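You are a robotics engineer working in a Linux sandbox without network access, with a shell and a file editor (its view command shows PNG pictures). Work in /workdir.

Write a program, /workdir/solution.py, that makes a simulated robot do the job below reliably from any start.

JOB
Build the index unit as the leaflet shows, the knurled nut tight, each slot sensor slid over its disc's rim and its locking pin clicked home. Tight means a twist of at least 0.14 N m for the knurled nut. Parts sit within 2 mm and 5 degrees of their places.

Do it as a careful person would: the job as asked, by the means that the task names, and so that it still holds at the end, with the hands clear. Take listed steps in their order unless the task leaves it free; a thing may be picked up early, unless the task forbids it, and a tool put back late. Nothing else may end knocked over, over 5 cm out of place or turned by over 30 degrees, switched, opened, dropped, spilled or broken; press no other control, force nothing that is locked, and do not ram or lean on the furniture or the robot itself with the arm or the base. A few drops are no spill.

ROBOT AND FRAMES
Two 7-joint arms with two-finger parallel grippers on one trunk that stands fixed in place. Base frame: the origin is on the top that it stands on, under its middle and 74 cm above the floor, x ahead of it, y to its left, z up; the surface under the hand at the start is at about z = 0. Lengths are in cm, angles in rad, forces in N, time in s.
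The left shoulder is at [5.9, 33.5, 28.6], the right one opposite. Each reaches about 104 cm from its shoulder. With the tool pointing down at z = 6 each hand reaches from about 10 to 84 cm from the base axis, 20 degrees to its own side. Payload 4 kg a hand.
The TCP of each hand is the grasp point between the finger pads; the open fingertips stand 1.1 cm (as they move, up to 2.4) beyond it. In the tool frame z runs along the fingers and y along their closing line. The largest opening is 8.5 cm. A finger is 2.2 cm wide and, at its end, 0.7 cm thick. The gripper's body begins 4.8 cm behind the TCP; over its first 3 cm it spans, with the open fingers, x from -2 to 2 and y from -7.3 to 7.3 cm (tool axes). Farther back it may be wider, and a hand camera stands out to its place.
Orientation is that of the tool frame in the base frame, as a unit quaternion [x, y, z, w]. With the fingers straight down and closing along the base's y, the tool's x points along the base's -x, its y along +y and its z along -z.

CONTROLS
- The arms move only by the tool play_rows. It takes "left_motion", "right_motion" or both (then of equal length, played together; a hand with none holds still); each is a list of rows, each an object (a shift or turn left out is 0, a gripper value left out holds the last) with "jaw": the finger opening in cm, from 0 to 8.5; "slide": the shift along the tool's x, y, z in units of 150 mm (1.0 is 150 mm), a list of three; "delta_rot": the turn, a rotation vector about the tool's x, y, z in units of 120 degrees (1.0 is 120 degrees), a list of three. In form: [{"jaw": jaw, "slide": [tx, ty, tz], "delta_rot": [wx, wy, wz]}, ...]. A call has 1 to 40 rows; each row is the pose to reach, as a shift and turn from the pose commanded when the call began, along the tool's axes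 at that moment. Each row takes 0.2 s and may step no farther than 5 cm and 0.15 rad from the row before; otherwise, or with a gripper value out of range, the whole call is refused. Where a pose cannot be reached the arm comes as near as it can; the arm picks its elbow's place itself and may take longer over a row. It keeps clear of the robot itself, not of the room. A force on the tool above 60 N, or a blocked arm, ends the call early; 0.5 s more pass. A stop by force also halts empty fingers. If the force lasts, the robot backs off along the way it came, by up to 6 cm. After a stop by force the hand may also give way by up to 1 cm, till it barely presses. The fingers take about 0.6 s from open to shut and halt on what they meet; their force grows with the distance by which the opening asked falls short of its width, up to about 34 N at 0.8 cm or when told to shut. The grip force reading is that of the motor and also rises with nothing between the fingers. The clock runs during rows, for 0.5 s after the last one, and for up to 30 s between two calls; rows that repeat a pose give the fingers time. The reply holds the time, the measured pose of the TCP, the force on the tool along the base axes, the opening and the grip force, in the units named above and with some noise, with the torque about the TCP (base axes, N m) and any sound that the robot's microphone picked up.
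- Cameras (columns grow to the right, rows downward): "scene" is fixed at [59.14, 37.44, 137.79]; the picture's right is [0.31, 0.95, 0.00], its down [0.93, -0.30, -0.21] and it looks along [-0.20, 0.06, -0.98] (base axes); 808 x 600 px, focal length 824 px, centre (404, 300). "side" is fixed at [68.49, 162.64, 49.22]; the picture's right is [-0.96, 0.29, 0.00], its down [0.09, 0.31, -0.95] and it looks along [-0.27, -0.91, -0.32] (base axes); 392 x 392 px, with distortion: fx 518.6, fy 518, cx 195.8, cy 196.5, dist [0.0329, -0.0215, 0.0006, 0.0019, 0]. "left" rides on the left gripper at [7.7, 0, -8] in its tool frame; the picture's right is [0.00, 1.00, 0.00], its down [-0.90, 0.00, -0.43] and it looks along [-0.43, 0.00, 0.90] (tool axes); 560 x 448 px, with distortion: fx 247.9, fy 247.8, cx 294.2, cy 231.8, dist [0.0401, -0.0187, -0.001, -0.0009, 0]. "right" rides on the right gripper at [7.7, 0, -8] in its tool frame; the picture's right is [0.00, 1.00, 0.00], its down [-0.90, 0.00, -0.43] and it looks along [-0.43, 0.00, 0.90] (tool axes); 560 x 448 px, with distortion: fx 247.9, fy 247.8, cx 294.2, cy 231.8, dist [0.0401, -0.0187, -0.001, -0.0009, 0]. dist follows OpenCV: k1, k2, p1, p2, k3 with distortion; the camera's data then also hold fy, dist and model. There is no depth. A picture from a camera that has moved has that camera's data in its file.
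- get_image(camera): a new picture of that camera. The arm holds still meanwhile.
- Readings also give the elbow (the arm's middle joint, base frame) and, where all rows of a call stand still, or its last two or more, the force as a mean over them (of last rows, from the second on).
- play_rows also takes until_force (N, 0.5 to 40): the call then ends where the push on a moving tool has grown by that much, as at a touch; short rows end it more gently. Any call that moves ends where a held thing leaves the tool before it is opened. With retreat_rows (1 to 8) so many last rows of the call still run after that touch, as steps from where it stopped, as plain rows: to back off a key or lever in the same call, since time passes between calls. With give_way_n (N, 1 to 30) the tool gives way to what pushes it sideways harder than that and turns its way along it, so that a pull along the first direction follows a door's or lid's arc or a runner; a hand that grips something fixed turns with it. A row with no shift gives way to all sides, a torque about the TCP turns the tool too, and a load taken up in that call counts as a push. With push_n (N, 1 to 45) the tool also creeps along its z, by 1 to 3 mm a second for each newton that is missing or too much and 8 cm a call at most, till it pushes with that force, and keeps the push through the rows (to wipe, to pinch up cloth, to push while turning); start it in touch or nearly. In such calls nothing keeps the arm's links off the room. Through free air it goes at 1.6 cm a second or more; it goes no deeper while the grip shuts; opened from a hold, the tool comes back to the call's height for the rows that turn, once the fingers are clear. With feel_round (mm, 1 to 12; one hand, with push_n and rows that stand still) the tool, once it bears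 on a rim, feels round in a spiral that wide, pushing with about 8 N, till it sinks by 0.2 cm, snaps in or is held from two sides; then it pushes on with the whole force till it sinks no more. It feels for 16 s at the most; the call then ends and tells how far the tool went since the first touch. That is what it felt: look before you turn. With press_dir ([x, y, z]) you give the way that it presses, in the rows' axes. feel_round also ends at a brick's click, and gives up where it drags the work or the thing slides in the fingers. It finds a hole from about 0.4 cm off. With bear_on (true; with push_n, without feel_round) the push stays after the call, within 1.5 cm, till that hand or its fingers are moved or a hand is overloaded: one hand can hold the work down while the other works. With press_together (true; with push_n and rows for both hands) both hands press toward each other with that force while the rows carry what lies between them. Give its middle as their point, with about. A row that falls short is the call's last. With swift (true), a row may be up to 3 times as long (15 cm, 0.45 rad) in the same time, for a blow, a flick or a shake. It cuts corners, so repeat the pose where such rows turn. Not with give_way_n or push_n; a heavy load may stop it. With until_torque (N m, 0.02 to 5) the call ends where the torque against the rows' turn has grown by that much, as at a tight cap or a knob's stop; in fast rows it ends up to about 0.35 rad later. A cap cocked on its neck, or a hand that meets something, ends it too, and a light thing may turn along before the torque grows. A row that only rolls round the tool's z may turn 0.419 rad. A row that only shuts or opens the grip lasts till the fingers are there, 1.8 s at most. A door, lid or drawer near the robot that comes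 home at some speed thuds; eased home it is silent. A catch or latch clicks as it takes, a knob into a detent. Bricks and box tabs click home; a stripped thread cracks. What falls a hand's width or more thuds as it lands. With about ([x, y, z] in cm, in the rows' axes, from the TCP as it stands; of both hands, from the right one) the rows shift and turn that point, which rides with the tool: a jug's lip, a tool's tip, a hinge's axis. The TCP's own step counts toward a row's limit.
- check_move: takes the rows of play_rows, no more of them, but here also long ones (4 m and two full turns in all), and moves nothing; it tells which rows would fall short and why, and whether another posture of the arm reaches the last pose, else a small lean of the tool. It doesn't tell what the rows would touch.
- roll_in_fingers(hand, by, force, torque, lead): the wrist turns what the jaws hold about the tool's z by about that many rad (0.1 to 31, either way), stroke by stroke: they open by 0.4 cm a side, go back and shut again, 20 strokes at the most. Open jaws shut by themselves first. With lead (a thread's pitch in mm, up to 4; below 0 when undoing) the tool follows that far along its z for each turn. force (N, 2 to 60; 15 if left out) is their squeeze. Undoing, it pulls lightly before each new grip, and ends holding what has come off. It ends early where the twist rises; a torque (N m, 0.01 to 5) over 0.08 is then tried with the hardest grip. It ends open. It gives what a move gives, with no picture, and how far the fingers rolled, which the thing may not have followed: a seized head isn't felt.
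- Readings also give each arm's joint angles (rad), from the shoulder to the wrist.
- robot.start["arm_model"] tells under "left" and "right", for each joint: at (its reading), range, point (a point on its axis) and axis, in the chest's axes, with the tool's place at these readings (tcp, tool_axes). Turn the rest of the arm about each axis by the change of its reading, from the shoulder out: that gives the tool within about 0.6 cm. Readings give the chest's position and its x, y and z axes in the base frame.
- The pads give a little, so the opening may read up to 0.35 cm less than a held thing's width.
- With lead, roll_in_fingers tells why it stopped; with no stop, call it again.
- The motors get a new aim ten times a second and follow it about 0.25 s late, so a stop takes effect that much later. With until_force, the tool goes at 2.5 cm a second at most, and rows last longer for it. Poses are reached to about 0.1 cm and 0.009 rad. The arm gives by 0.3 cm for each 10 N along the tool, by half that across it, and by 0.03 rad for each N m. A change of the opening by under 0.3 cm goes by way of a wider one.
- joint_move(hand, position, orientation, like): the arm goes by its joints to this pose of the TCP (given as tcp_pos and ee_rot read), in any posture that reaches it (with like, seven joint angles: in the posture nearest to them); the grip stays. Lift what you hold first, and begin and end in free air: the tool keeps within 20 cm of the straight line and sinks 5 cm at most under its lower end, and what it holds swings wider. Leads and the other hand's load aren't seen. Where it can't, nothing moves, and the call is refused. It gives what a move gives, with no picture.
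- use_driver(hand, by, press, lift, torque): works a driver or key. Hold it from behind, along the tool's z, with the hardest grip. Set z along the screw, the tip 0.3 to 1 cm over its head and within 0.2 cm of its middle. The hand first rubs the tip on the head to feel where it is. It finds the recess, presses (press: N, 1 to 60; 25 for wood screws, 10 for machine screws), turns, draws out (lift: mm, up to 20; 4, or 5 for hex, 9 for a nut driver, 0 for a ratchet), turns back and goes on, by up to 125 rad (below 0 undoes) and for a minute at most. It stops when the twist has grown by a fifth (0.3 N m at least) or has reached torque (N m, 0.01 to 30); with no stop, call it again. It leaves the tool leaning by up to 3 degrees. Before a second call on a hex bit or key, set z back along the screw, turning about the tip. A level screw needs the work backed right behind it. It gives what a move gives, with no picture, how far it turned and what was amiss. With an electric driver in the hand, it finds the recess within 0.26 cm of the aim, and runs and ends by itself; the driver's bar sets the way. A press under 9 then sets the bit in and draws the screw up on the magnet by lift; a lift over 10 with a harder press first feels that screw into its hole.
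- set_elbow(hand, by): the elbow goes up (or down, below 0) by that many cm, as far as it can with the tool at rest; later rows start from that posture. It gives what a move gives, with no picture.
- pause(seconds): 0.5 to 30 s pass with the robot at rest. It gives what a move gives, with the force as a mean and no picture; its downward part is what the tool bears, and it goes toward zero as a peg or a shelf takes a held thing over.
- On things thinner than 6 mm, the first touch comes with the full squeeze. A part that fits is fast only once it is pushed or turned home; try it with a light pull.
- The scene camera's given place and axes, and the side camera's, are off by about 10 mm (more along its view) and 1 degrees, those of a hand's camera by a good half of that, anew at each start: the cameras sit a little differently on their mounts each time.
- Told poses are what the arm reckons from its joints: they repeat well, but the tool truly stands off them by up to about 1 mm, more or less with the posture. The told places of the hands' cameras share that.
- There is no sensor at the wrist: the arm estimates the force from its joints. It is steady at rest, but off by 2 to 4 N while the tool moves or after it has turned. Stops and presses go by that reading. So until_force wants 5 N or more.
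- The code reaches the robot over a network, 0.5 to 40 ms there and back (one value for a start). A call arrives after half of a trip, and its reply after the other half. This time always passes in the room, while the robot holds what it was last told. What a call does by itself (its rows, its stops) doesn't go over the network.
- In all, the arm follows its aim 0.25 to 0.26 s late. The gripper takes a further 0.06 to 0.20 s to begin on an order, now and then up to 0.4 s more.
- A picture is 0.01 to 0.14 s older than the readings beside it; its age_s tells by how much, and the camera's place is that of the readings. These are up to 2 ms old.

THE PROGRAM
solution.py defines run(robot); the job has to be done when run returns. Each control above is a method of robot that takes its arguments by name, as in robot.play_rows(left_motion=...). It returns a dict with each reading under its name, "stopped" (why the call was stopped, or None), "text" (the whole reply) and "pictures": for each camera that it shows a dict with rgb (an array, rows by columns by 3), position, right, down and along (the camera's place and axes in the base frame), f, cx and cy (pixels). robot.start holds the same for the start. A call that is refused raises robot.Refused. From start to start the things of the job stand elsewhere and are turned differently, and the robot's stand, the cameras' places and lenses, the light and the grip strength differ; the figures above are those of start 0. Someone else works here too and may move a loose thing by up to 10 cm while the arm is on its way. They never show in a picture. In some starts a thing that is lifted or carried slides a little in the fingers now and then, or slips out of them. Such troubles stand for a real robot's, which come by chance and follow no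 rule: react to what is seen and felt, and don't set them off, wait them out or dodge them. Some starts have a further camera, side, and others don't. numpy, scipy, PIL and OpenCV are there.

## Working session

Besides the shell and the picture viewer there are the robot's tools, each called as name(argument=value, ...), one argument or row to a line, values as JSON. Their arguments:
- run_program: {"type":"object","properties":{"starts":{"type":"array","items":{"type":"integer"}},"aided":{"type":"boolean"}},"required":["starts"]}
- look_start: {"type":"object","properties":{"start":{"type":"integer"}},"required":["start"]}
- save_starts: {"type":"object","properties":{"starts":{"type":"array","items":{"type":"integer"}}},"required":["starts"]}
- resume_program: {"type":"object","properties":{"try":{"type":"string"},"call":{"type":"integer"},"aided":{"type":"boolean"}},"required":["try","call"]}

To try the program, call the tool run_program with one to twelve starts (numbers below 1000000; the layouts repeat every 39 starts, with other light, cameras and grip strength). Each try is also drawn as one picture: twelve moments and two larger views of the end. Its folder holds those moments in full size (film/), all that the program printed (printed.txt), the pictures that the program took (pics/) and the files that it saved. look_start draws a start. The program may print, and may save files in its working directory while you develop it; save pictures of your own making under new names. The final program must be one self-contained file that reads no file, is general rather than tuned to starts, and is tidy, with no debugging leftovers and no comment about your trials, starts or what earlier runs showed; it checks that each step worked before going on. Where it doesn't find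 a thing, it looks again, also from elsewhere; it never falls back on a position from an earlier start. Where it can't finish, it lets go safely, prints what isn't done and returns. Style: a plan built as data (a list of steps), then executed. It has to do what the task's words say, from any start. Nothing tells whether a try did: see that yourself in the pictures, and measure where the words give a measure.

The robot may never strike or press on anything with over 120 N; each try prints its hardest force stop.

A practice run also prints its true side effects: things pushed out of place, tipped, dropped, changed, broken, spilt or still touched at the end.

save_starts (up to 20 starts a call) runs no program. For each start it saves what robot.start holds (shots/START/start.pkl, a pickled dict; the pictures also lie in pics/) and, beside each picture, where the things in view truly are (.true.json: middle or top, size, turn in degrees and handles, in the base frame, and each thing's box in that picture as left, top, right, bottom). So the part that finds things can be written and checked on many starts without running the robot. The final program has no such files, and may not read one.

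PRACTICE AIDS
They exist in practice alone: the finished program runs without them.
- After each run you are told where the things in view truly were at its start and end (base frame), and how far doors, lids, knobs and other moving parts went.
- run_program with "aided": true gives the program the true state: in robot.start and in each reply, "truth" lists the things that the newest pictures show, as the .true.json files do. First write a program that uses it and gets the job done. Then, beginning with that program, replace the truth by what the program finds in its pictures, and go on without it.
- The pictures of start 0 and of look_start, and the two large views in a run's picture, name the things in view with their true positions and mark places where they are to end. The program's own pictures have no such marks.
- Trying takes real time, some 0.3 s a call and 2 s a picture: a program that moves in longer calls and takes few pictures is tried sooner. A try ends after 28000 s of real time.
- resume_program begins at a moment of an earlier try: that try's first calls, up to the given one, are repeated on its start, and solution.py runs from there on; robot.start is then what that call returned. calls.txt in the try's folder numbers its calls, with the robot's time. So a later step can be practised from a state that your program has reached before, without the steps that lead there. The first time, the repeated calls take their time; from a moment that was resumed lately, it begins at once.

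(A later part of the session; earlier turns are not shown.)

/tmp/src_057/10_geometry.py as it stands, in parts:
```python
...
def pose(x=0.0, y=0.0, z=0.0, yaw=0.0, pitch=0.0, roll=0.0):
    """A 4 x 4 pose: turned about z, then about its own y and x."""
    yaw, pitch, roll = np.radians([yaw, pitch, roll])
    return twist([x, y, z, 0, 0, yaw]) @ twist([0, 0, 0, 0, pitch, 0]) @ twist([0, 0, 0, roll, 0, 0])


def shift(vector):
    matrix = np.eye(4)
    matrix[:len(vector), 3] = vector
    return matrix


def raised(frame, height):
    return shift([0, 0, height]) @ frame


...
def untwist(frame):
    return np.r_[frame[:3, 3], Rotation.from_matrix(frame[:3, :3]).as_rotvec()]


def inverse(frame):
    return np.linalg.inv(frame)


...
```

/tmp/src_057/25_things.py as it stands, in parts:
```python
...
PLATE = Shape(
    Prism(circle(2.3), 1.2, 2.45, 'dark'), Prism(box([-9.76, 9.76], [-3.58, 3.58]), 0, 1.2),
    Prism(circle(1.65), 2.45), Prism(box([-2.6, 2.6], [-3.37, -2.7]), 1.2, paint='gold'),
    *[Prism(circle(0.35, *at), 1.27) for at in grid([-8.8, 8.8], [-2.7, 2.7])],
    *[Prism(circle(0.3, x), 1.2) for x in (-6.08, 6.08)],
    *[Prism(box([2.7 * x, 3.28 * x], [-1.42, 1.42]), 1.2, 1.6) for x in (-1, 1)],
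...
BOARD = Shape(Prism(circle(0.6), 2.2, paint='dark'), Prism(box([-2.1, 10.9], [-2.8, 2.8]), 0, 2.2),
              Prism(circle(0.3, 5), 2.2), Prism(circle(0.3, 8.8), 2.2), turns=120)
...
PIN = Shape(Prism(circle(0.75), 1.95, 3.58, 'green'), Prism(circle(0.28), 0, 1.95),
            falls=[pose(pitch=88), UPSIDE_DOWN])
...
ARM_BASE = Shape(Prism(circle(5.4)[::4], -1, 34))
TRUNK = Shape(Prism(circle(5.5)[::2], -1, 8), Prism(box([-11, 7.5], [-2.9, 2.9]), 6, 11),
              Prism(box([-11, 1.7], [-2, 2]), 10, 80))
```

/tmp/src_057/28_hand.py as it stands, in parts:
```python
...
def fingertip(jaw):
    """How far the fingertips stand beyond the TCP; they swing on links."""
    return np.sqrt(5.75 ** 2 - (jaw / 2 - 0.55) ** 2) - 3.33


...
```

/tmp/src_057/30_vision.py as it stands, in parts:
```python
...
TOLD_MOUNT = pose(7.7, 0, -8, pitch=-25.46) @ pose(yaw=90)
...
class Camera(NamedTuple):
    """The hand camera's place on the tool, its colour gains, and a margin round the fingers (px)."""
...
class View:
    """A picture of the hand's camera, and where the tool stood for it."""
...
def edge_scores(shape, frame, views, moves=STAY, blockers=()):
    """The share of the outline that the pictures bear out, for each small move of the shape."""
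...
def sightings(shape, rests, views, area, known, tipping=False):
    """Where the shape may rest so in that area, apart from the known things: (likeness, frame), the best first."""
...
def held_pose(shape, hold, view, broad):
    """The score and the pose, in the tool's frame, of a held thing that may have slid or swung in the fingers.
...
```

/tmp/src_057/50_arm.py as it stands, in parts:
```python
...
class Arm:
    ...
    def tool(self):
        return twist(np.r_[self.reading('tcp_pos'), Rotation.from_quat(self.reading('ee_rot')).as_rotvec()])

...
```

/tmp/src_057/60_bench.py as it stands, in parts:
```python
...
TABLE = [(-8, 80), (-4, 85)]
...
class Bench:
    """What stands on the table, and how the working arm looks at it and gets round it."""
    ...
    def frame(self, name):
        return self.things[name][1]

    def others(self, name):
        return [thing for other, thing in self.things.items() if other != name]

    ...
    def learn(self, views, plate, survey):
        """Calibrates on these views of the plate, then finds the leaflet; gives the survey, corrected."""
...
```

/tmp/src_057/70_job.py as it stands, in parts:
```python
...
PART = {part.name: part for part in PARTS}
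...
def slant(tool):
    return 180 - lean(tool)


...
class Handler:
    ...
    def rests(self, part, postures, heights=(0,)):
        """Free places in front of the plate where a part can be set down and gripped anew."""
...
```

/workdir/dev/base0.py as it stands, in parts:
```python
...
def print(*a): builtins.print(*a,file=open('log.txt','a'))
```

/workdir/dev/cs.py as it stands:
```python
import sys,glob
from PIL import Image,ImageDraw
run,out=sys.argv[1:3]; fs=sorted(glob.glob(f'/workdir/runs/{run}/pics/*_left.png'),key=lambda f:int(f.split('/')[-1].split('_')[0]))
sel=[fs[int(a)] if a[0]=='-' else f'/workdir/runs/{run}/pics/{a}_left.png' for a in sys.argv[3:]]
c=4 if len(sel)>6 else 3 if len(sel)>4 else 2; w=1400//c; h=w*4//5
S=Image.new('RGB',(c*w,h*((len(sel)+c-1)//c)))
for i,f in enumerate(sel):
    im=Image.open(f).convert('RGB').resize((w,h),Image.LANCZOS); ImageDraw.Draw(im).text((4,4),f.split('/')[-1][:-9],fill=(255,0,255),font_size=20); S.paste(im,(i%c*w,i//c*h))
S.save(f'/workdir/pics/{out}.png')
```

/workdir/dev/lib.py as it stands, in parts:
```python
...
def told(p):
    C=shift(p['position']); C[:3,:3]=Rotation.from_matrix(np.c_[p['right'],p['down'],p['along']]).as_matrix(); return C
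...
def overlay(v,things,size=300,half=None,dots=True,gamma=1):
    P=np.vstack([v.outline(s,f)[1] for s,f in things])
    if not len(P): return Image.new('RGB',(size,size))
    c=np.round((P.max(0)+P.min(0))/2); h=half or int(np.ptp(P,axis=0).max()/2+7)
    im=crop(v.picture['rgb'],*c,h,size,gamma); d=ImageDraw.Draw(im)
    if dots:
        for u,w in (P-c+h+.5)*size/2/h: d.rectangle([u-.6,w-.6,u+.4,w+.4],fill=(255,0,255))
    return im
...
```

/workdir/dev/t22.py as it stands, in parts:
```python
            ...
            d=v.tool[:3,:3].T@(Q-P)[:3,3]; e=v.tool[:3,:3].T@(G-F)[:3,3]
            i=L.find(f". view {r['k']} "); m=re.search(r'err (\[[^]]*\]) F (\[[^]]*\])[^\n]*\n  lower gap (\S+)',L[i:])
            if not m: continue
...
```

```bash
cd /workdir && cat dev/wrap.py; cat src/28_hand.py; cat src/10_geometry.py; ls runs | tail -60 | tr '\n' ' '
```

```text
# ======================= development wrapper (not part of the final program)
import pickle, time, traceback, builtins
np.set_printoptions(suppress=True,precision=2,linewidth=220)
DEV=dict(truth=None,views=[],n=0,b=None,step='')
def log(*a): builtins.print(*a,file=open('log.txt','a'))
NAMES={'bearing':'ball bearing','shaft':'index shaft','pulley':'timing pulley','spacer':'spacer ring','nut':'knurled nut','short sensor':'short slot sensor','tall sensor':'tall slot sensor','first pin':'locking pin','second pin':'locking pin'}
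def tr(name,near=None):
    c=[t for t in DEV['truth'] or [] if t['name']==NAMES.get(name,name)]
    if not c: return None
    return min(c,key=lambda t:0 if near is None else np.linalg.norm(np.array(t['centre'][:2])-near[:2]))
def ts(name,near=None):
    t=tr(name,near); return '' if t is None else f"TRUE {t['centre']} y{t['yaw']} t{t['tilt']} z{t['foot_top_z'][0]}"
def fs(F): return f"{F[:3,3]} y{heading(F[:,0]):.1f} l{lean(F):.1f}"
def tf(F): return f"{F[:3,3]} y{heading(F[:,1])-90:.0f} t{np.degrees(np.arcsin(-F[2,0])):.0f}"
_call=Arm.call
def call(self,control,goal,**k):
    DEV['n']+=1
    try: return _call(self,control,goal,**k)
    except OutOfReach as e: DEV['n']-='refused' in str(e); log('  OUT',e); raise
    finally:
        r=self.reply; DEV['truth']=r.get('truth') or DEV['truth']
        rows=k.get(self.side+'_motion'); o={a:b for a,b in k.items() if a.startswith('until')}
        if rows and 'jaw' in rows[0]: o['jaw']=round(rows[0]['jaw'],2)
        if any('out of reach' in x for x in r) and 'by' not in k: log('  SHORT',[(x,r[x]) for x in r if 'out of reach' in x],self.joints())
        b=DEV['b']; nm=DEV.get('part')
        log('   .',DEV['n'],r['time_s'],'rows' if rows else 'swing',o or '',tf(goal),'err',(self.tool()-goal)[:3,3],'F',self.reading('contact_force'),self.reading('torque')[2],'w',self.jaw(),(r['stopped'] or '')[:40],r.get('heard') or '',ts(nm,goal[:3,3]) if nm else '',rel() if nm=='nut' else '')
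Arm.call=call
_le=Arm.lift_elbow
def le(self): DEV['n']+=1; _le(self)
Arm.lift_elbow=le
_view=Arm.view
class Spy:
    def __init__(s,r): s.r=r
    def __getattr__(s,k): return getattr(s.r,k)
    def get_image(s,**k):
        g=s.r.get_image(**k); DEV['truth']=g.get('truth') or DEV['truth']; return g
def view(self,camera):
    DEV['n']+=1; v=_view(self,camera); b=DEV['b']
    who=[f.name for f in traceback.extract_stack() if f.name in dir(Builder) or f.name in('survey','get_bearings')] or ['lost']
    DEV['views'].append(dict(n=DEV['n'],who=who,part=DEV.get('part'),pic={k:x for k,x in v.picture.items() if k!='rgb'},png=cv2.imencode('.png',v.picture['rgb'])[1],tool=v.tool,jaw=v.jaw,cam=tuple(camera),truth=DEV['truth'],hold=b.hold,flat=b.flat,things={k:f for k,(s,f) in b.bench.things.items()}))
    log('   . view',len(DEV['views'])-1,'call',DEV['n'],who[-1]); return v
Arm.view=view
def trace(cls,name,show):
    f=getattr(cls,name) if cls else globals()[name]
    def g(*a,**k):
        t=time.time(); r=f(*a,**k)
        try: log(' ',name,show(r,*a),f'({time.time()-t:.0f}s)')
        except Exception as e: log(' ',name,'??',e)
        return r
    setattr(cls,name,g) if cls else globals().__setitem__(name,g)
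trace(None,'calibrate',lambda r,*a:f"{len(a[0])} {untwist(inverse(TOLD_MOUNT)@r[0].mount)*[1,1,1,57,57,57]} {r[0].gains} {fs(r[1])}")
trace(None,'sightings',lambda r,*a:str([k for k,v in globals().items() if v is a[0]][0])+' '+' | '.join(f'{s:.2f} {fs(F)}' for s,F in r[:2]))
trace(Handler,'search',lambda r,b,p:p.name+' '+fs(b.bench.frame(p.name))+' '+ts(p.name,b.bench.frame(p.name)[:3,3]))
trace(Handler,'plan_move',lambda r,b,p:f"{tf(r[0].tool)} -> {tf(r[1]@inverse(b.bench.frame(p.name))@r[0].tool)} {'' if r[2] else 'RELAY'}")
trace(None,'held_pose',lambda r,s,h,v,b:f"{r[0]:.2f} {(r[1]-h)[:3,3]} {np.degrees(untwist(r[1]@inverse(h))[4]):.1f} was {fs(v.tool@h)} "+ts(DEV['part'],v.tool[:3,3]))
trace(Handler,'lower',lambda r,b,*a:f"gap {r:.2f}")
trace(Handler,'move',lambda r,b,p:f"{r} "+ts(p.name,b.bench.frame(p.name)[:3,3]))
trace(Handler,'examine',lambda r,b,p,g:f"{p.name} {r[0]:.2f} {fs(r[1])}")
trace(Builder,'notch_angle',lambda r,b:f"{r:.1f} "+ts('home disc'))
trace(Builder,'nut_gap',lambda r,b:f"{r:.2f} "+ts('nut')+' '+rel())
def rel():
    a,b=tr('nut'),tr('shaft') or tr('home disc'); return f"rel {(a['yaw']-b['yaw'])%360} {b['name'][:5]} {b['yaw']}" if a and b else ''
_find_turn=find_turn
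def find_turn(shape,frame,*a):
    F=_find_turn(shape,frame,*a); t=tr([p.name for p in PARTS if p.shape is shape][0])
    e=t and wrap(heading(F[:,0])-t['yaw']); log('  find_turn','err',e and round(e,1))
    return F@pose(yaw=-e) if t and CHEAT_FLAT else F
_carry_out=carry_out
def carry_out(builder,title,step,*arguments):
    DEV['b']=builder; DEV['part']=arguments[0] if step.__name__=='fit' else 'nut' if 'nut' in step.__name__ or 'notch' in step.__name__ else None
    def s(b,*a):
        log('STEP',step.__name__,*a,'call',DEV['n'],f"real {time.time()-DEV['t0']:.0f}")
        try:
            step(b,*a)
        except Trouble as e: log('  TROUBLE',e); raise
    r=_carry_out(builder,title,s,*arguments)
    if STOP_AFTER in (step.__name__,*arguments): raise KeyboardInterrupt
    return r
_run=run
_init=Builder.__init__
def init(self,robot):
    _init(self,robot)
    if RESUME:
        name,n,first=RESUME; r=[r for r in pickle.load(open(f'/workdir/runs/{name}/views.pkl','rb')) if r['n']<=n][-1]
        self.bench.camera=Camera(*r['cam']); self.flat=r['flat']; DEV['n']=n
        sh={'plate':PLATE,'leaflet':EASEL,'board':BOARD,**{p.name:p.shape for p in PARTS}}
        self.bench.things.update({k:(sh[k],F) for k,F in r['things'].items() if k in sh})
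        del PLAN[:[first in p[0] for p in PLAN].index(True)]
Builder.__init__=init
def run(robot):
    DEV['t0']=time.time()
    try: _run(Spy(robot))
    except KeyboardInterrupt: pass
    except Exception: log(traceback.format_exc()); print('EXC')
    finally: log('END',DEV['n'],f"real {time.time()-DEV['t0']:.0f}"); pickle.dump(DEV['views'],open('views.pkl','wb'))
def drop(b,part,place):
    """Practice only: lets the part fall somewhere on its way."""
    rng=DEV.setdefault('rng',np.random.default_rng(int(1e4*b.bench.camera.gains[0])))
    b.bench.load=at_height(apply(b.hold,part.shape.points),0.1); goal=raised(b.arm.aim,rng.uniform(*DROP_HEIGHT))
    goal[:2,3]+=rng.uniform(0,1)**2*(b.plate()@part.seat-goal)[:2,3]
    for g in [goal@pose(pitch=rng.uniform(-DROP_TILT,DROP_TILT)) for _ in range(4)]+[goal]:
        for h in 0,4,8:
            if np.isfinite(b.bench.strain(raised(g,h),part.width+1,[0])) and b.bench.route(raised(g,h)): break
        else: continue
        b.bench.travel(raised(g,h)); break
    else: b.arm.lift(8)
    b.arm.grip(b.arm.jaw()+.6); b.arm.grip(0); log('  DROPPED',part.name,'from',tf(b.arm.aim),ts(part.name,b.arm.aim[:3,3])); raise Trouble('dropped')
_carry=Handler.carry
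def carry(self,part,place):
    if part.name in DROP: DROP.remove(part.name); drop(self,part,place)
    _carry(self,part,place)
Handler.carry=carry
def short_build():
    PLAN[:]=[p for p in PLAN if p[1].__name__ not in('run_nut_down','tighten_nut','aim_notch','inspect')]
    global _carry_out; c=_carry_out
    def _carry_out(b,t,s,*a):
        try: c(b,t,s,*a)
        except Stuck:
            if not a or b.hold is not None or a[0] in('bearing','shaft'): raise
            b.loose.discard(a[0]); log('  LOST',a[0],ts(a[0]))
    g=Handler.guesses
    def guesses(self,part):
        for k,x in enumerate(g(self,part)):
            yield x
            if k>=5: return
    Handler.guesses=guesses
def slide_test():
    PLAN[:]=[p for p in PLAN if p[0] in('make room','find the parts',"find the shaft's flat") or p[2:] in(('bearing',),('shaft',),('tall sensor',))]
    todo=['shaft','tall sensor']; pk=Handler.pick; ft=Handler.fit
    def rng(b): return DEV.setdefault('rng',np.random.default_rng(int(1e4*b.bench.camera.gains[0])))
    def pick(b,part,grip,views):
        F=pk(b,part,grip,views)
        if part.name in todo and apart(F,pose(45.6,30.3))>.5:
            todo.remove(part.name); d=(part.shape.height-part.grip)*rng(b).uniform(.45,.88)
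            b.arm.grip(part.width+1); b.arm.line(raised(b.arm.aim,d)); b.arm.grip(0); log('  SLID',d)
        return F
    Handler.pick=pick
    def skip(b,name):
        if rng(b).random()<.35 and apart(b.bench.frame(name),pose(45.6,30.3))>1 and 'shaft' in todo:
            b.bench.things[name]=SHAFT,b.plate()@PART[name].seat; b.loose.discard(name); log('  SKIPPED')
        else: ft(b,name)
    skip.__name__='fit'; PLAN[3]=(PLAN[3][0],skip,'shaft')
    def fit(b,name): DEV['part']=name; ft(b,name)
    Handler.fit=fit
DROP=[]; DROP_TILT=0; DROP_HEIGHT=(3,11)
RESUME=None; CHEAT_FLAT=False; STOP_AFTER=None


# -------------------------------------------------------------------- hand

def fingertip(jaw):
    """How far the fingertips stand beyond the TCP; they swing on links."""
    return np.sqrt(5.75 ** 2 - (jaw / 2 - 0.55) ** 2) - 3.33


def section(xs, ys, z):
    return at_height(grid(xs, ys), z)


def fingers(jaw):
    """Both fingers in the tool's frame, as blocks of eight corners."""
    inner, tip = jaw / 2, fingertip(jaw)
    profile = [(1.1, inner, inner + 0.75, tip), (1.1, inner, inner + 1.4, tip - 3.75),
               (1.95, inner + 0.3, inner + 3.1, tip - 5.3), (2, jaw / 4, 6.8, -6.4)]
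    return [np.vstack([section([-x, x], [side * near, side * far], z) for x, near, far, z in ends])
            for side in (-1, 1) for ends in zip(profile, profile[1:])]


def block(xs, ys, zs):
    return grid(zs, xs, ys)[:, [1, 2, 0]]


PALM = block([-2.2, 2.2], [-6.8, 6.8], [-6.9, -10])
HOUSINGS = [block([-3.8, 3.8], [-4.2, 4.2], [-7.8, -36]), block([3.5, 10.6], [-2, 2], [-7.6, -12.5]),
            block([-6.3, 0], [-3, 3], [-9.5, -14]), block([0, 8.5], [-4.5, 4.5], [-15, -19])]


@lru_cache
def hand_points(jaw):
    """Points that fill the hand, each with the distance that it is to keep from things."""
    filled = []
    for corners in fingers(jaw) + [PALM] + HOUSINGS:
        spacing = min(0.3 + 0.12 * (fingertip(jaw) - corners[:, 2].mean()), 2)
        shares = [np.linspace([1, 0], [0, 1], int(size / spacing) + 2) for size in np.ptp(corners, axis=0)[[2, 0, 1]]]
        filled.append(np.einsum('ai,bj,ck,ijkd', *shares, corners.reshape(2, 2, 2, 3)).reshape(-1, 3))
    points = np.vstack(filled)
    return np.c_[points, np.minimum(0.03 + 0.05 * (fingertip(jaw) - points[:, 2]), 0.6)]
"""Builds the index unit with the left arm and its hand camera.

PLAN, at the end of the file, lists the steps; run() carries them out. Things are found by fitting
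their shapes to the pictures' edges and colours. Lengths are in cm, and angles in degrees except
for the joints'.
"""
from contextlib import suppress
from functools import lru_cache
from itertools import cycle
from typing import NamedTuple

import cv2
import numpy as np
from scipy.ndimage import gaussian_filter1d, median_filter
from scipy.optimize import least_squares
from scipy.spatial.transform import Rotation


# ---------------------------------------------------------------- geometry

def pose(x=0.0, y=0.0, z=0.0, yaw=0.0, pitch=0.0, roll=0.0):
    """A 4 x 4 pose: turned about z, then about its own y and x."""
    yaw, pitch, roll = np.radians([yaw, pitch, roll])
    return twist([x, y, z, 0, 0, yaw]) @ twist([0, 0, 0, 0, pitch, 0]) @ twist([0, 0, 0, roll, 0, 0])


def shift(vector):
    matrix = np.eye(4)
    matrix[:len(vector), 3] = vector
    return matrix


def raised(frame, height):
    return shift([0, 0, height]) @ frame


def twist(vector):
    """The pose for a shift and a rotation vector (rad), six numbers in all."""
    matrix = shift(vector[:3])
    matrix[:3, :3] = cv2.Rodrigues(np.array(vector[3:], float))[0]
    return matrix


def untwist(frame):
    return np.r_[frame[:3, 3], Rotation.from_matrix(frame[:3, :3]).as_rotvec()]


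def inverse(frame):
    return np.linalg.inv(frame)


def apply(frame, points):
    return np.asarray(points) @ frame[:3, :3].T + frame[:3, 3]


def heading(vector):
    return np.degrees(np.arctan2(vector[1], vector[0]))


def lean(frame):
    return np.degrees(np.arccos(np.clip(frame[2, 2], -1, 1)))


def stands(frame):
    return lean(frame) < 35


def upside_down(frame):
    return lean(frame) > 145


def wrap(angle, period=360):
    return (angle + period / 2) % period - period / 2


def tool_pose(point, yaw, tilt=0.0):
    """Fingers down and the camera looking toward yaw; tilt swings the fingers that way too."""
    return pose(*point, yaw, 180 - tilt)


def grid(*axes):
    return np.stack(np.meshgrid(*axes, indexing='ij'), -1).reshape(-1, len(axes))


def at_height(points, height):
    return np.c_[points, np.full(len(points), height)]


def unit(angles):
    return np.stack([np.cos(angles), np.sin(angles)], -1)


def turned(frame, centre, angle):
    """The frame after a turn about the upright line through centre."""
    return pose(*centre[:3], angle) @ shift(-centre[:3]) @ frame


def apart(frame, other):
    return np.linalg.norm(frame[:3, 3] - other[:3, 3])
047_start7 047_start8 048_start8 049_start8 050_start17 050_start39 050_start40 050_start51 050_start54 050_start60 050_start65 050_start72 051_start49 051_start50 051_start55 051_start56 051_start57 051_start58 051_start59 051_start61 052_start46 052_start62 052_start63 052_start66 052_start67 052_start71 052_start75 052_start95 053_start120 053_start121 053_start122 053_start123 053_start126 053_start142 053_start151 053_start155 054_start163 054_start168 054_start169 054_start173 054_start186 054_start187 054_start191 054_start193 055_start120 055_start121 055_start123 055_start151 055_start168 055_start186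 056_start120 056_start121 057_start1000 057_start1001 057_start1002 057_start1003 057_start1004 057_start1005 057_start1006 057_start1007 
```

```bash
cd /workdir && python3 dev/cs.py 057_start1006 h4 642 647 655 659 663 667 671 675 679; grep -h -B0 -A400 "STEP fit first pin" runs/05[0-5]_*/log.txt | grep -E "plan_move|STEP fit .* pin|lower gap|TROUBLE" | awk '/STEP/{printf "\n"} {printf "%s | ", $0}' | sed 's/  */ /g; s/(\([0-9]*\)s)//g; s/lower gap //g' | grep -v " t0 -> .* t0 " | cut -c1-330 | head -60
```

```text
STEP fit first pin call 500 real 1532 | plan_move [29.28 35.33 4.63] y-60 t-5 -> [42.18 39.43 5. ] y-135 t-5  | 0.08  | 
STEP fit second pin call 521 real 1581 | plan_move [21.46 35.84 4.75] y-165 t22 -> [51.24 48.49 5.15] y-135 t22  | 0.01  | 
STEP fit first pin call 523 real 1778 | plan_move [35.27 43.17 4.62] y-165 t-5 -> [38.7 35.93 5. ] y-135 t-5  | -0.08  | 
STEP fit second pin call 544 real 1819 | plan_move [24.81 31.2 4.72] y-180 t12 -> [47.61 44.82 5.09] y-135 t12  | -0.05  | 
STEP fit first pin call 691 real 2697 | plan_move [34.58 48.77 4.61] y-150 t-5 -> [38.69 35.88 5. ] y-135 t-5  | -0.10  | 
STEP fit second pin call 711 real 2731 | plan_move [35.36 6.42 4.71] y-270 t12 -> [47.59 44.78 5.09] y-135 t12  | -0.06  | 
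STEP fit first pin call 519 real 1550 | plan_move [21.56 50.21 4.62] y-135 t5 -> [38.75 35.91 5. ] y45 t5  | -0.32  | 
STEP fit second pin call 540 real 1603 | plan_move [36.94 30.03 4.69] y45 t12 -> [47.64 44.82 5.09] y-135 t12  | -0.03  | 
STEP fit first pin call 635 real 1838 | plan_move [18.56 4.36 4.62] y-240 t-5 -> [31.73 28.83 5. ] y-135 t-5  | -0.02  | 
STEP fit second pin call 657 real 1886 | plan_move [24.2 19.48 4.71] y-150 t12 -> [40.63 37.74 5.09] y-135 t12  | -0.00  | 
STEP fit first pin call 550 real 1732 | plan_move [22.28 49.57 4.64] y-135 t5 -> [31.67 28.85 5. ] y60 t5  | 0.04  | 
STEP fit second pin call 570 real 1783 | plan_move [26.4 24.45 4.7 ] y-240 t12 -> [40.51 37.81 5.09] y-135 t12  | 0.00  | 
STEP fit first pin call 506 real 1837 | plan_move [13.29 12.63 4.69] y-15 t-11 -> [31.91 29.12 5.08] y45 t-11  | 0.10  | 
STEP fit second pin call 528 real 1882 | plan_move [39.77 23.26 4.69] y-165 t11 -> [40.53 37.75 5.08] y-135 t11  | -0.03  | 
STEP fit first pin call 635 real 2447 | plan_move [28.84 46.84 4.61] y-105 t-5 -> [38.76 35.92 5. ] y-135 t-5  | -0.02  | 
STEP fit second pin call 655 real 2502 | plan_move [33. 15.43 4.69] y-60 t11 -> [47.64 44.81 5.08] y-135 t11  | 0.00  | 
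STEP fit first pin call 521 real 2134 | plan_move [27.12 30.29 4.68] y-179 t11 -> [42.13 39.37 5.08] y45 t11  | -0.32  | 
STEP fit second pin call 543 real 2183 | plan_move [25.47 54.35 4.7 ] y-135 t11 -> [51.11 48.36 5.08] y-135 t11  | -0.37  | 
STEP fit first pin call 495 real 1907 | plan_move [35.42 45.55 4.63] y-165 t-5 -> [38.76 35.87 5. ] y-135 t-5  | -0.35  | 
STEP fit second pin call 516 real 1955 | plan_move [47.39 32.85 4.67] y75 t11 -> [47.67 44.74 5.08] y-135 t11  | -0.22  | 
STEP fit first pin call 556 real 2419 | plan_move [39.94 26.59 4.59] y-225 t-5 -> [31.69 28.79 5. ] y-135 t-5  | -0.01  | 
STEP fit second pin call 577 real 2471 | plan_move [36.79 19.75 4.67] y-165 t11 -> [40.59 37.66 5.08] y-135 t11  | -0.12  | 
STEP fit first pin call 477 real 1827 | plan_move [57.59 46.04 4.6 ] y-210 t-5 -> [45.81 42.96 5. ] y-135 t-5  | -0.01  | 
STEP fit second pin call 498 real 1880 | plan_move [60.92 49.33 4.7 ] y-165 t11 -> [54.69 51.84 5.08] y-135 t11  | -0.04  | 
STEP fit first pin call 609 real 2665 | plan_move [38.17 51.37 4.62] y-150 t-5 -> [38.71 35.96 5. ] y-135 t-5  | 0.03  | 
STEP fit second pin call 630 real 2713 | plan_move [26.91 14.79 4.68] y-135 t11 -> [47.61 44.83 5.08] y-135 t11  | -0.07  | 
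STEP fit first pin call 590 real 2923 | plan_move [19.65 41.86 4.72] y-150 t32 -> [24.29 21.26 5.13] y60 t32  | -0.01  | 
STEP fit second pin call 612 real 2991 | plan_move [ 5.85 11.19 4.67] y-225 t11 -> [33.44 30.66 5.08] y-135 t11  | -0.10  | 
STEP fit first pin call 478 real 2217 | plan_move [18.51 38.93 4.75] y-150 t23 -> [38.56 35.57 5.15] y60 t23  | -0.22  | 
STEP fit second pin call 499 real 2279 | plan_move [42.1 27.34 4.69] y-165 t11 -> [47.62 44.82 5.08] y-135 t11  | -0.27  | 
STEP fit first pin call 524 real 2350 | plan_move [19.32 22.79 4.72] y-210 t16 -> [38.62 35.69 5.13] y45 t16  | 0.02  | 
STEP fit second pin call 545 real 2413 | plan_move [28.82 30.58 4.7 ] y-180 t11 -> [47.66 44.77 5.08] y-135 t11  | 0.08  | 
STEP fit first pin call 460 real 2182 | plan_move [26.35 34.66 4.7 ] y-180 t11 -> [38.62 35.83 5.08] y45 t11  | 0.04  | 
STEP fit second pin call 481 real 2244 | plan_move [19.6 40.9 4.75] y-150 t23 -> [47.79 45. 5.15] y-135 t23  | -0.00  | 
STEP fit first pin call 536 real 2241 | plan_move [55.73 43.36 4.61] y-210 t-5 -> [45.8 43.01 5. ] y-135 t-5  | -0.28  | 
STEP fit second pin call 562 real 2314 | plan_move [37.17 43.63 4.69] y-135 t11 -> [54.67 51.91 5.08] y-135 t11  | -0.07  | 
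STEP fit first pin call 521 real 2181 | plan_move [28.11 37.38 4.61] y-165 t5 -> [38.74 35.9 5. ] y45 t5  | 0.05  | 
STEP fit second pin call 541 real 2255 | plan_move [28.32 31.5 4.68] y-180 t11 -> [47.62 44.79 5.08] y-135 t11  | -0.06  | 
STEP fit first pin call 476 real 2088 | plan_move [22.57 32.53 4.73] y-195 t16 -> [38.59 35.75 5.13] y45 t16  | 0.00  | 
STEP fit second pin call 497 real 2155 | plan_move [18.09 28.15 4.72] y-195 t32 -> [47.98 45.11 5.13] y-135 t32  | 1.61  | 1.59  | 1.68  | 0.01  | 
STEP fit first pin call 630 real 3041 | plan_move [26.41 34.3 4.74] y60 t-16 -> [24.92 22.1 5.13] y45 t-16  | 0.43  | 
STEP fit second pin call 649 real 3101 | plan_move [24.63 13.02 4.72] y45 t11 -> [33.49 30.63 5.08] y-135 t11  | 0.01  | 
STEP fit first pin call 544 real 1758 | plan_move [ 5.39 11.24 4.7 ] y-165 t-16 -> [24.94 22.09 5.13] y45 t-16  | 0.33  | -0.08  | -0.10  | 
STEP fit second pin call 575 real 1855 | plan_move [19.55 41.78 4.75] y-150 t23 -> [33.71 30.79 5.15] y-135 t23  | -0.45  | -0.44  | 
STEP fit first pin call 472 real 1467 | plan_move [27.16 27.08 4.63] y-195 t5 -> [38.69 35.96 5. ] y45 t5  | -0.15  | -0.15  | 
STEP fit second pin call 496 real 1529 | plan_move [14.2 25.99 4.74] y-210 t32 -> [47.9 45.15 5.13] y-135 t32  | 0.05  | 0.04  | 
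STEP fit first pin call 550 real 1698 | plan_move [21.88 38.57 4.73] y30 t-16 -> [32. 29.18 5.13] y45 t-16  | 0.26  | 0.29  | 
STEP fit second pin call 572 real 1751 | plan_move [15.68 15.47 4.67] y-240 t11 -> [40.53 37.74 5.08] y-135 t11  | -0.07  | -0.07  | 
STEP fit first pin call 540 real 1848 | plan_move [26.39 34.38 4.7 ] y60 t-16 -> [24.94 22.11 5.13] y45 t-16  | 0.32  | 0.45  | 0.42  | 0.38  | 0.15  | 0.14  | 
STEP fit second pin call 579 real 1927 | plan_move [24.66 13.02 4.7 ] y45 t11 -> [33.49 30.66 5.08] y-135 t11  | -0.04  | -0.04  | 
STEP fit first pin call 504 real 1559 | plan_move [33.49 18.96 4.63] y-225 t-5 -> [45.8 43. 5. ] y-135 t-5  | -0.11  | -0.11  | 
STEP fit second pin call 528 real 1622 | plan_move [60.97 46.72 2.5 ] y-136 t5 -> [52.44 62.27 2.76] y-151 t5 RELAY  | 0.00  | plan_move [53.43 60.29 2.83] y-241 t23 -> [54.81 53.79 4.67] y82 t-61  | TROUBLE there is no free way | 
STEP fit second pin call 573 real 1802 | plan_move [53.38 60.26 3.03] y-241 t23 -> [54.52 53.94 4.54] y90 t-65  | 0.03  | 0.06  | 
STEP fit first pin call 529 real 1690 | plan_move [16.43 24.45 4.57] y90 t45 -> [31.26 28.1 4.99] y60 t45  | 0.01  | 0.01  | 
STEP fit second pin call 552 real 1736 | plan_move [29.55 5.59 2.9 ] y-226 t-5 -> [36.96 47.4 2.9 ] y-151 t-5 RELAY  | -0.07  | plan_move [40.36 49.25 3.01] y-151 t32 -> [41.09 39.34 4.96] y68 t-50  | 0.03  | 0.07  | 
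STEP fit first pin call 561 real 1973 | plan_move [ 2.87 21.42 4.58] y-225 t45 -> [31.25 28.11 4.99] y60 t45  | -0.09  | -0.09  | 
STEP fit second pin call 587 real 2042 | plan_move [23.31 2.9 4.7 ] y-240 t11 -> [40.53 37.72 5.08] y-135 t11  | -0.09  | -0.09  | 
```

View /workdir/pics/h4.png

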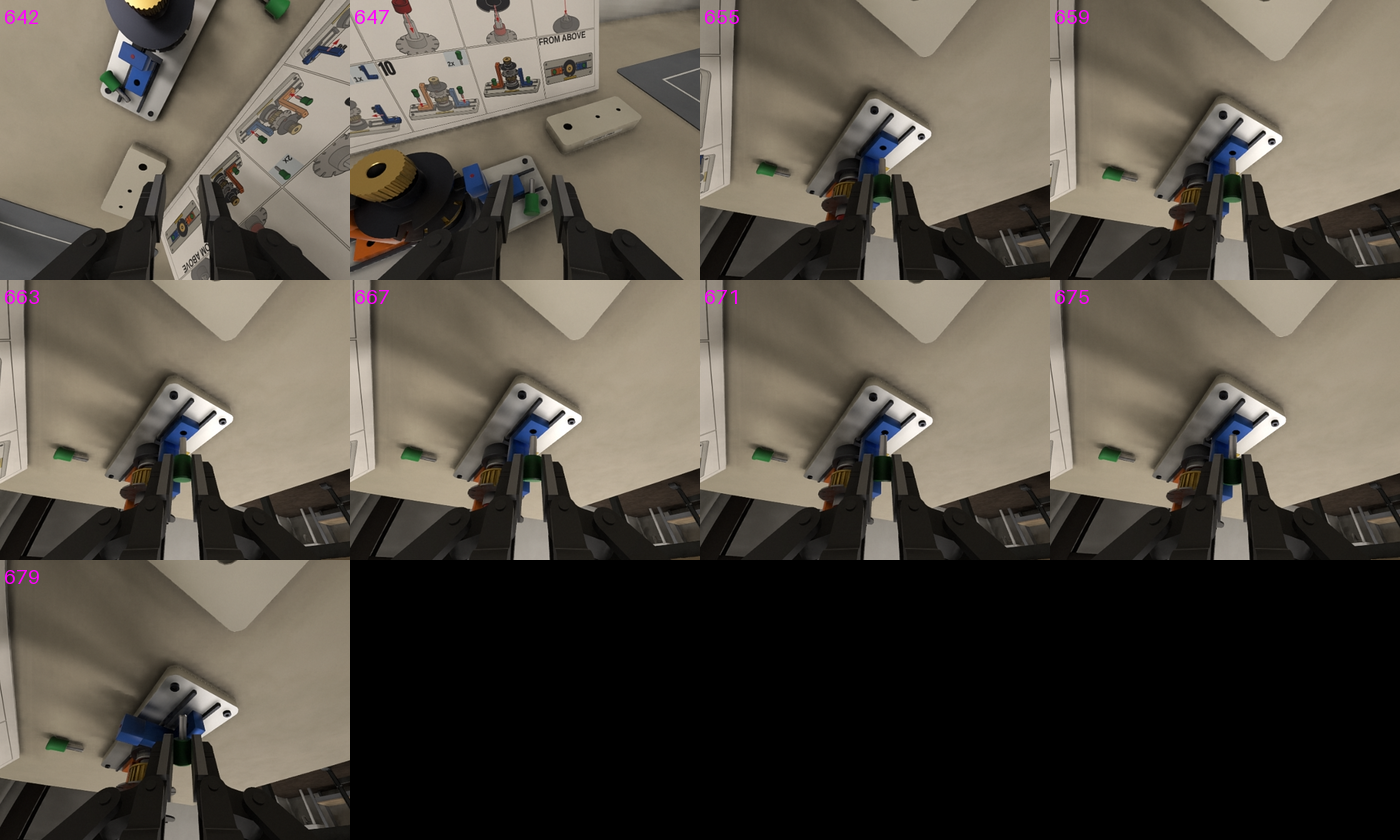

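```bash
cd /workdir && python3 - <<'E'
import glob,re,collections
C=collections.Counter()
for f in sorted(glob.glob('runs/0[45]*/log.txt')):
    pin=False; cur=None
    for l in open(f):
        if l.startswith('STEP'): pin=' pin' in l and 'fit' in l
        if not pin: continue
        if 'plan_move' in l: cur=[] if 'RELAY' not in l else None; pm=l.strip()
        elif 'lower gap' in l and cur is not None: cur.append(float(l.split()[2]))
        elif ('  move ' in l or 'TROUBLE' in l) and cur:
            C[len(cur)]+=1
            if len(cur)>2: print(f.split('/')[1],re.sub(r'\[.*?\]','',pm),cur[:14],l.strip()[:40])
            cur=None
print(C)
E
grep -h -B3 -A3 snap runs/054_start163/log.txt | cut -c1-220
```

```text
047_start31 plan_move  y-155 t-55 ->  y-150 t23  (9s) [1.7, 1.72, 0.69, 0.73, 0.77, 0.77, 0.02] move True TRUE [54.5, 51.7, 2.2] y-76.0 
052_start75 plan_move  y-195 t32 ->  y-135 t32  (1s) [1.61, 1.59, 1.68, 0.01] move True TRUE [47.5, 44.6, 2.2] y-93.0 
054_start163 plan_move  y-165 t-16 ->  y45 t-16  (1s) [0.33, -0.08, -0.1] move True TRUE [24.7, 21.8, 2.3] y140.0 
054_start173 plan_move  y60 t-16 ->  y45 t-16  (2s) [0.32, 0.45, 0.42, 0.38, 0.15, 0.14] move True TRUE [24.7, 21.8, 2.3] y-142.0
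Counter({1: 61, 2: 12, 7: 1, 4: 1, 3: 1, 6: 1})
   . view 108 call 567 check_hold
  held_pose [-0.03  0.    0.05] -0.2 was [24.65 21.81  1.74] y-150.2 l0.1 TRUE [24.7, 21.9, 3.7] y140.0 t0 z1.9 (0s)
   . 568 1170.2 rows  [24.84 22.04  5.91] y45 t-16 err [0.06 0.02 0.03] F [1.6, 2.0, 3.3] -0.04 w 1.49   TRUE [24.7, 21.8, 3.1] y140.0 t0 z1.3 
   . 569 1172.9 rows {'until_force': 20} [24.84 22.04  4.07] y45 t-16 err [0.05 0.   1.12] F [-0.1, 1.3, 1.2] -0.15 w 1.49 stopped in row 11 (left hand): the force snap TRUE [24.7, 21.9, 2.3] y140.0 t0 z0.5 
  lower gap -0.08 (6s)
   . 570 1173.7 rows  [24.84 22.04  5.19] y45 t-16 err [0.05 0.   0.  ] F [-0.1, 3.2, -0.6] -0.13 w 1.49   TRUE [24.7, 21.8, 2.3] y140.0 t0 z0.5 
   . 571 1175.4 rows {'until_force': 20} [24.84 22.04  4.07] y45 t-16 err [ 0.02 -0.01  1.1 ] F [-1.1, 0.4, 0.9] 0.1 w 1.49 stopped in row 6 (left hand): the force   TRUE [24.7, 21.8, 2.3] y140.0 t1 z0.5 
--
   . view 113 call 590 check_hold
  held_pose [0.05 0.   0.12] -0.1 was [33.27 30.4   3.67] y14.8 l0.1 TRUE [33.3, 30.4, 5.5] y-115.0 t1 z3.7 (0s)
   . 591 1203.3 rows  [33.72 30.78  7.36] y-135 t23 err [ 0.   -0.04 -0.04] F [0.1, -0.2, -1.1] 0.14 w 1.49   TRUE [33.4, 30.4, 4.4] y-115.0 t1 z2.6 
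   . 592 1207.9 rows {'until_force': 20} [33.72 30.78  4.49] y-135 t23 err [-0.03  0.07  0.59] F [-1.5, 2.1, 18.4] -0.01 w 1.49  snap TRUE [33.3, 30.5, 2.2] y-115.0 t0 z0.4 
   . 593 1209.0 rows {'until_force': 20} [33.72 30.78  4.06] y-135 t23 err [-0.03  0.06  0.75] F [-1.7, 2.1, 19.9] -0.17 w 1.43   TRUE [33.3, 30.5, 2.2] y-116.0 t0 z0.4 
  lower gap -0.45 (11s)
   . 594 1209.9 rows  [33.72 30.78  4.81] y-135 t23 err [-0.03  0.05  0.01] F [-0.2, 3.0, 0.0] -0.1 w 1.43   TRUE [33.3, 30.5, 2.2] y-116.0 t1 z0.4 
```

```bash
cd /workdir && cat > dev/recal.py <<'E'
exec(open('/workdir/dev/lib.py').read())
import json
def load(run):
    out={}
    for f in sorted(glob.glob(f'/workdir/runs/{run}/pics/*_left.png'),key=lambda f:int(f.split('/')[-1].split('_')[0])):
        p=json.load(open(f[:-3]+'json')); p['file']=f; out[int(f.split('/')[-1].split('_')[0])]=p
    return out
def mv(p,cam=Camera(),jaw=8.5):
    p=dict(p,rgb=np.array(Image.open(p['file']).convert('RGB')))
    return View(p,told(p)@inverse(TOLD_MOUNT),jaw,cam)
if __name__=='__main__' and len(sys.argv)>1 and sys.argv[0].endswith('recal.py'):
    run=sys.argv[1]; P=load(run); ks=[k for k in P if k>0]; print(ks[:26])
    b=Bench.__new__(Bench); b.things={'left base': (ARM_BASE, pose(5.9,33.5)), 'right base': (ARM_BASE, pose(5.9,-33.5)),'trunk': (TRUNK, pose())}
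    survey=[mv(P[k]) for k in ks[:9]]
    score, plate = sightings(PLATE, PLATE.rests, survey, TABLE, b.others('plate'))[0]
    b.learn(survey,plate,survey)
    close=[mv(P[k],b.camera) for k in ks[9:19]]
    survey=b.learn(close+survey,b.frame('plate'),survey)
    for name,shape in [('board',BOARD)]:
        s,F=sightings(shape,shape.rests[:1],survey,TABLE,b.others(name))[0]; b.things[name]=shape,F; print(name,s,F[:3,3])
    print(b.frame('plate'),untwist(inverse(TOLD_MOUNT)@b.camera.mount))
    pickle.dump(dict(cam=tuple(b.camera),things={k:f for k,(s,f) in b.things.items()}),open(f'/tmp/{run}.pkl','wb'))
E
(python3 dev/recal.py 057_start1003 & python3 dev/recal.py 057_start1006; wait)
```

```text
[6, 9, 11, 13, 16, 19, 23, 25, 28, 31, 33, 36, 38, 41, 45, 47, 50, 53, 55, 61, 63, 69, 77, 83, 86, 88]
board 0.7616656890022844 [42.394 32.41  -0.002]
[[-0.707  0.707  0.    50.26 ]
 [-0.707 -0.707  0.    47.287]
 [ 0.     0.     1.     0.   ]
 [ 0.     0.     0.     1.   ]] [-0.428  0.188  0.375 -0.005 -0.004 -0.004]
[6, 9, 11, 13, 16, 19, 23, 25, 28, 31, 33, 36, 38, 41, 45, 47, 50, 53, 55, 58, 60, 64, 71, 78, 81, 83]
board 0.7794558331895287 [42.255 32.538  0.005]
[[-0.707  0.707  0.    50.092]
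 [-0.707 -0.707  0.    47.48 ]
 [ 0.     0.     1.     0.   ]
 [ 0.     0.     0.     1.   ]] [-0.037 -0.524  0.951 -0.007  0.013 -0.006]
```

```bash
cd /workdir && cat > /tmp/t1.py <<'E'
exec(open('/workdir/dev/recal.py').read())
run='057_start1006'; P=load(run); S=pickle.load(open(f'/tmp/{run}.pkl','rb')); cam=Camera(*S['cam'])
seat=S['things']['plate']@PART['first pin'].seat
v=mv(P[655],cam,1.49); hold=inverse(v.tool)@raised(seat,3.3); print(hold, slant(v.tool))
ims=[]
for k in 655,659,663,667,671,675:
    v=mv(P[k],cam,1.49); pads=v.tool@pose(z=fingertip(v.jaw)-0.6)
    row=[]
    for sw in range(-30,31,4):
        F=pads@pose(pitch=sw)@inverse(pads)@v.tool@hold
        mvs=np.array([a*v.tool[:3,0]+b*v.tool[:3,2] for a in np.arange(-.6,.61,.04) for b in np.arange(-.9,.9,.04)])
        sc=edge_scores(PIN,F,[v],mvs); row.append((sc.max(),sw,shift(mvs[sc.argmax()])@F,mvs[sc.argmax()]@v.tool[:3,:3]))
    print(k,' '.join(f'{s:.2f}' for s,*_ in row)); best=max(row,key=lambda r:r[0]); print('   ',best[1],best[3],'steady',held_pose(PIN,hold,v,False)[0],'broad',held_pose(PIN,hold,v,True)[0])
    ims+= [overlay(v,[(PIN,v.tool@hold)],half=60),overlay(v,[(PIN,best[2])],half=60)]
Sx=Image.new('RGB',(1200,900))
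for i,im in enumerate(ims): Sx.paste(im,(i%4*300,i//4*300))
Sx.save('/workdir/pics/h5.png')
E
python3 /tmp/t1.py
```

```text
[[ 0.777  0.521 -0.353  0.414]
 [ 0.557 -0.831 -0.     0.064]
 [-0.293 -0.196 -0.936  5.167]
 [ 0.     0.     0.     1.   ]] 20.65571023978893
655 0.28 0.34 0.40 0.41 0.43 0.45 0.49 0.58 0.59 0.58 0.51 0.42 0.41 0.46 0.44 0.40
    2 [-0.08  0.   -0.02] steady 0.578885415021111 broad 0.578885415021111
659 0.34 0.40 0.45 0.48 0.50 0.52 0.53 0.63 0.66 0.67 0.59 0.55 0.54 0.61 0.60 0.56
    6 [-0.2  -0.    0.02] steady 0.6292169485519181 broad 0.6292169485519181
663 0.35 0.41 0.45 0.48 0.51 0.53 0.53 0.59 0.69 0.73 0.65 0.61 0.63 0.67 0.65 0.61
    6 [-0.16 -0.   -0.02] steady 0.6079241624519006 broad 0.7347809059032495
667 0.32 0.38 0.44 0.46 0.49 0.50 0.51 0.55 0.57 0.68 0.75 0.75 0.69 0.67 0.67 0.65
    14 [-0.28 -0.   -0.1 ] steady 0.521603079403148 broad 0.7494850158691406
671 0.32 0.36 0.38 0.40 0.43 0.46 0.48 0.53 0.55 0.57 0.61 0.72 0.71 0.70 0.66 0.65
    14 [ 0.    0.   -0.54] steady 0.4312291629072549 broad 0.6693914731343588
675 0.27 0.34 0.36 0.39 0.43 0.45 0.47 0.47 0.51 0.53 0.54 0.60 0.65 0.69 0.59 0.62
    22 [-0.12 -0.   -0.82] steady 0.47391913593679236 broad 0.5484338525223406
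```

View /workdir/pics/h5.png

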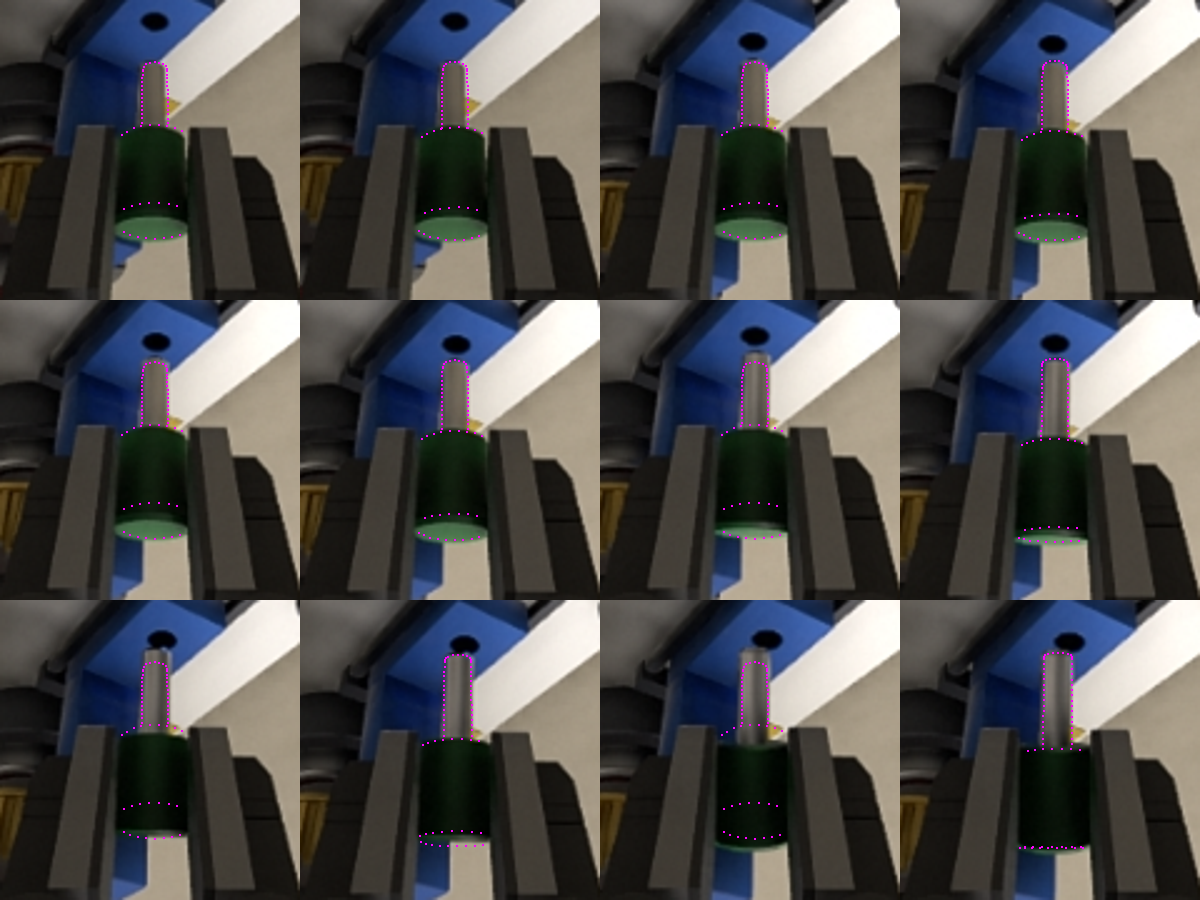

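```bash
cd /workdir && python3 dev/cs.py 057_start1006 h4 781 787 793 801 817 822 830 834 846 858 870 878
```

```text
(no output)
```

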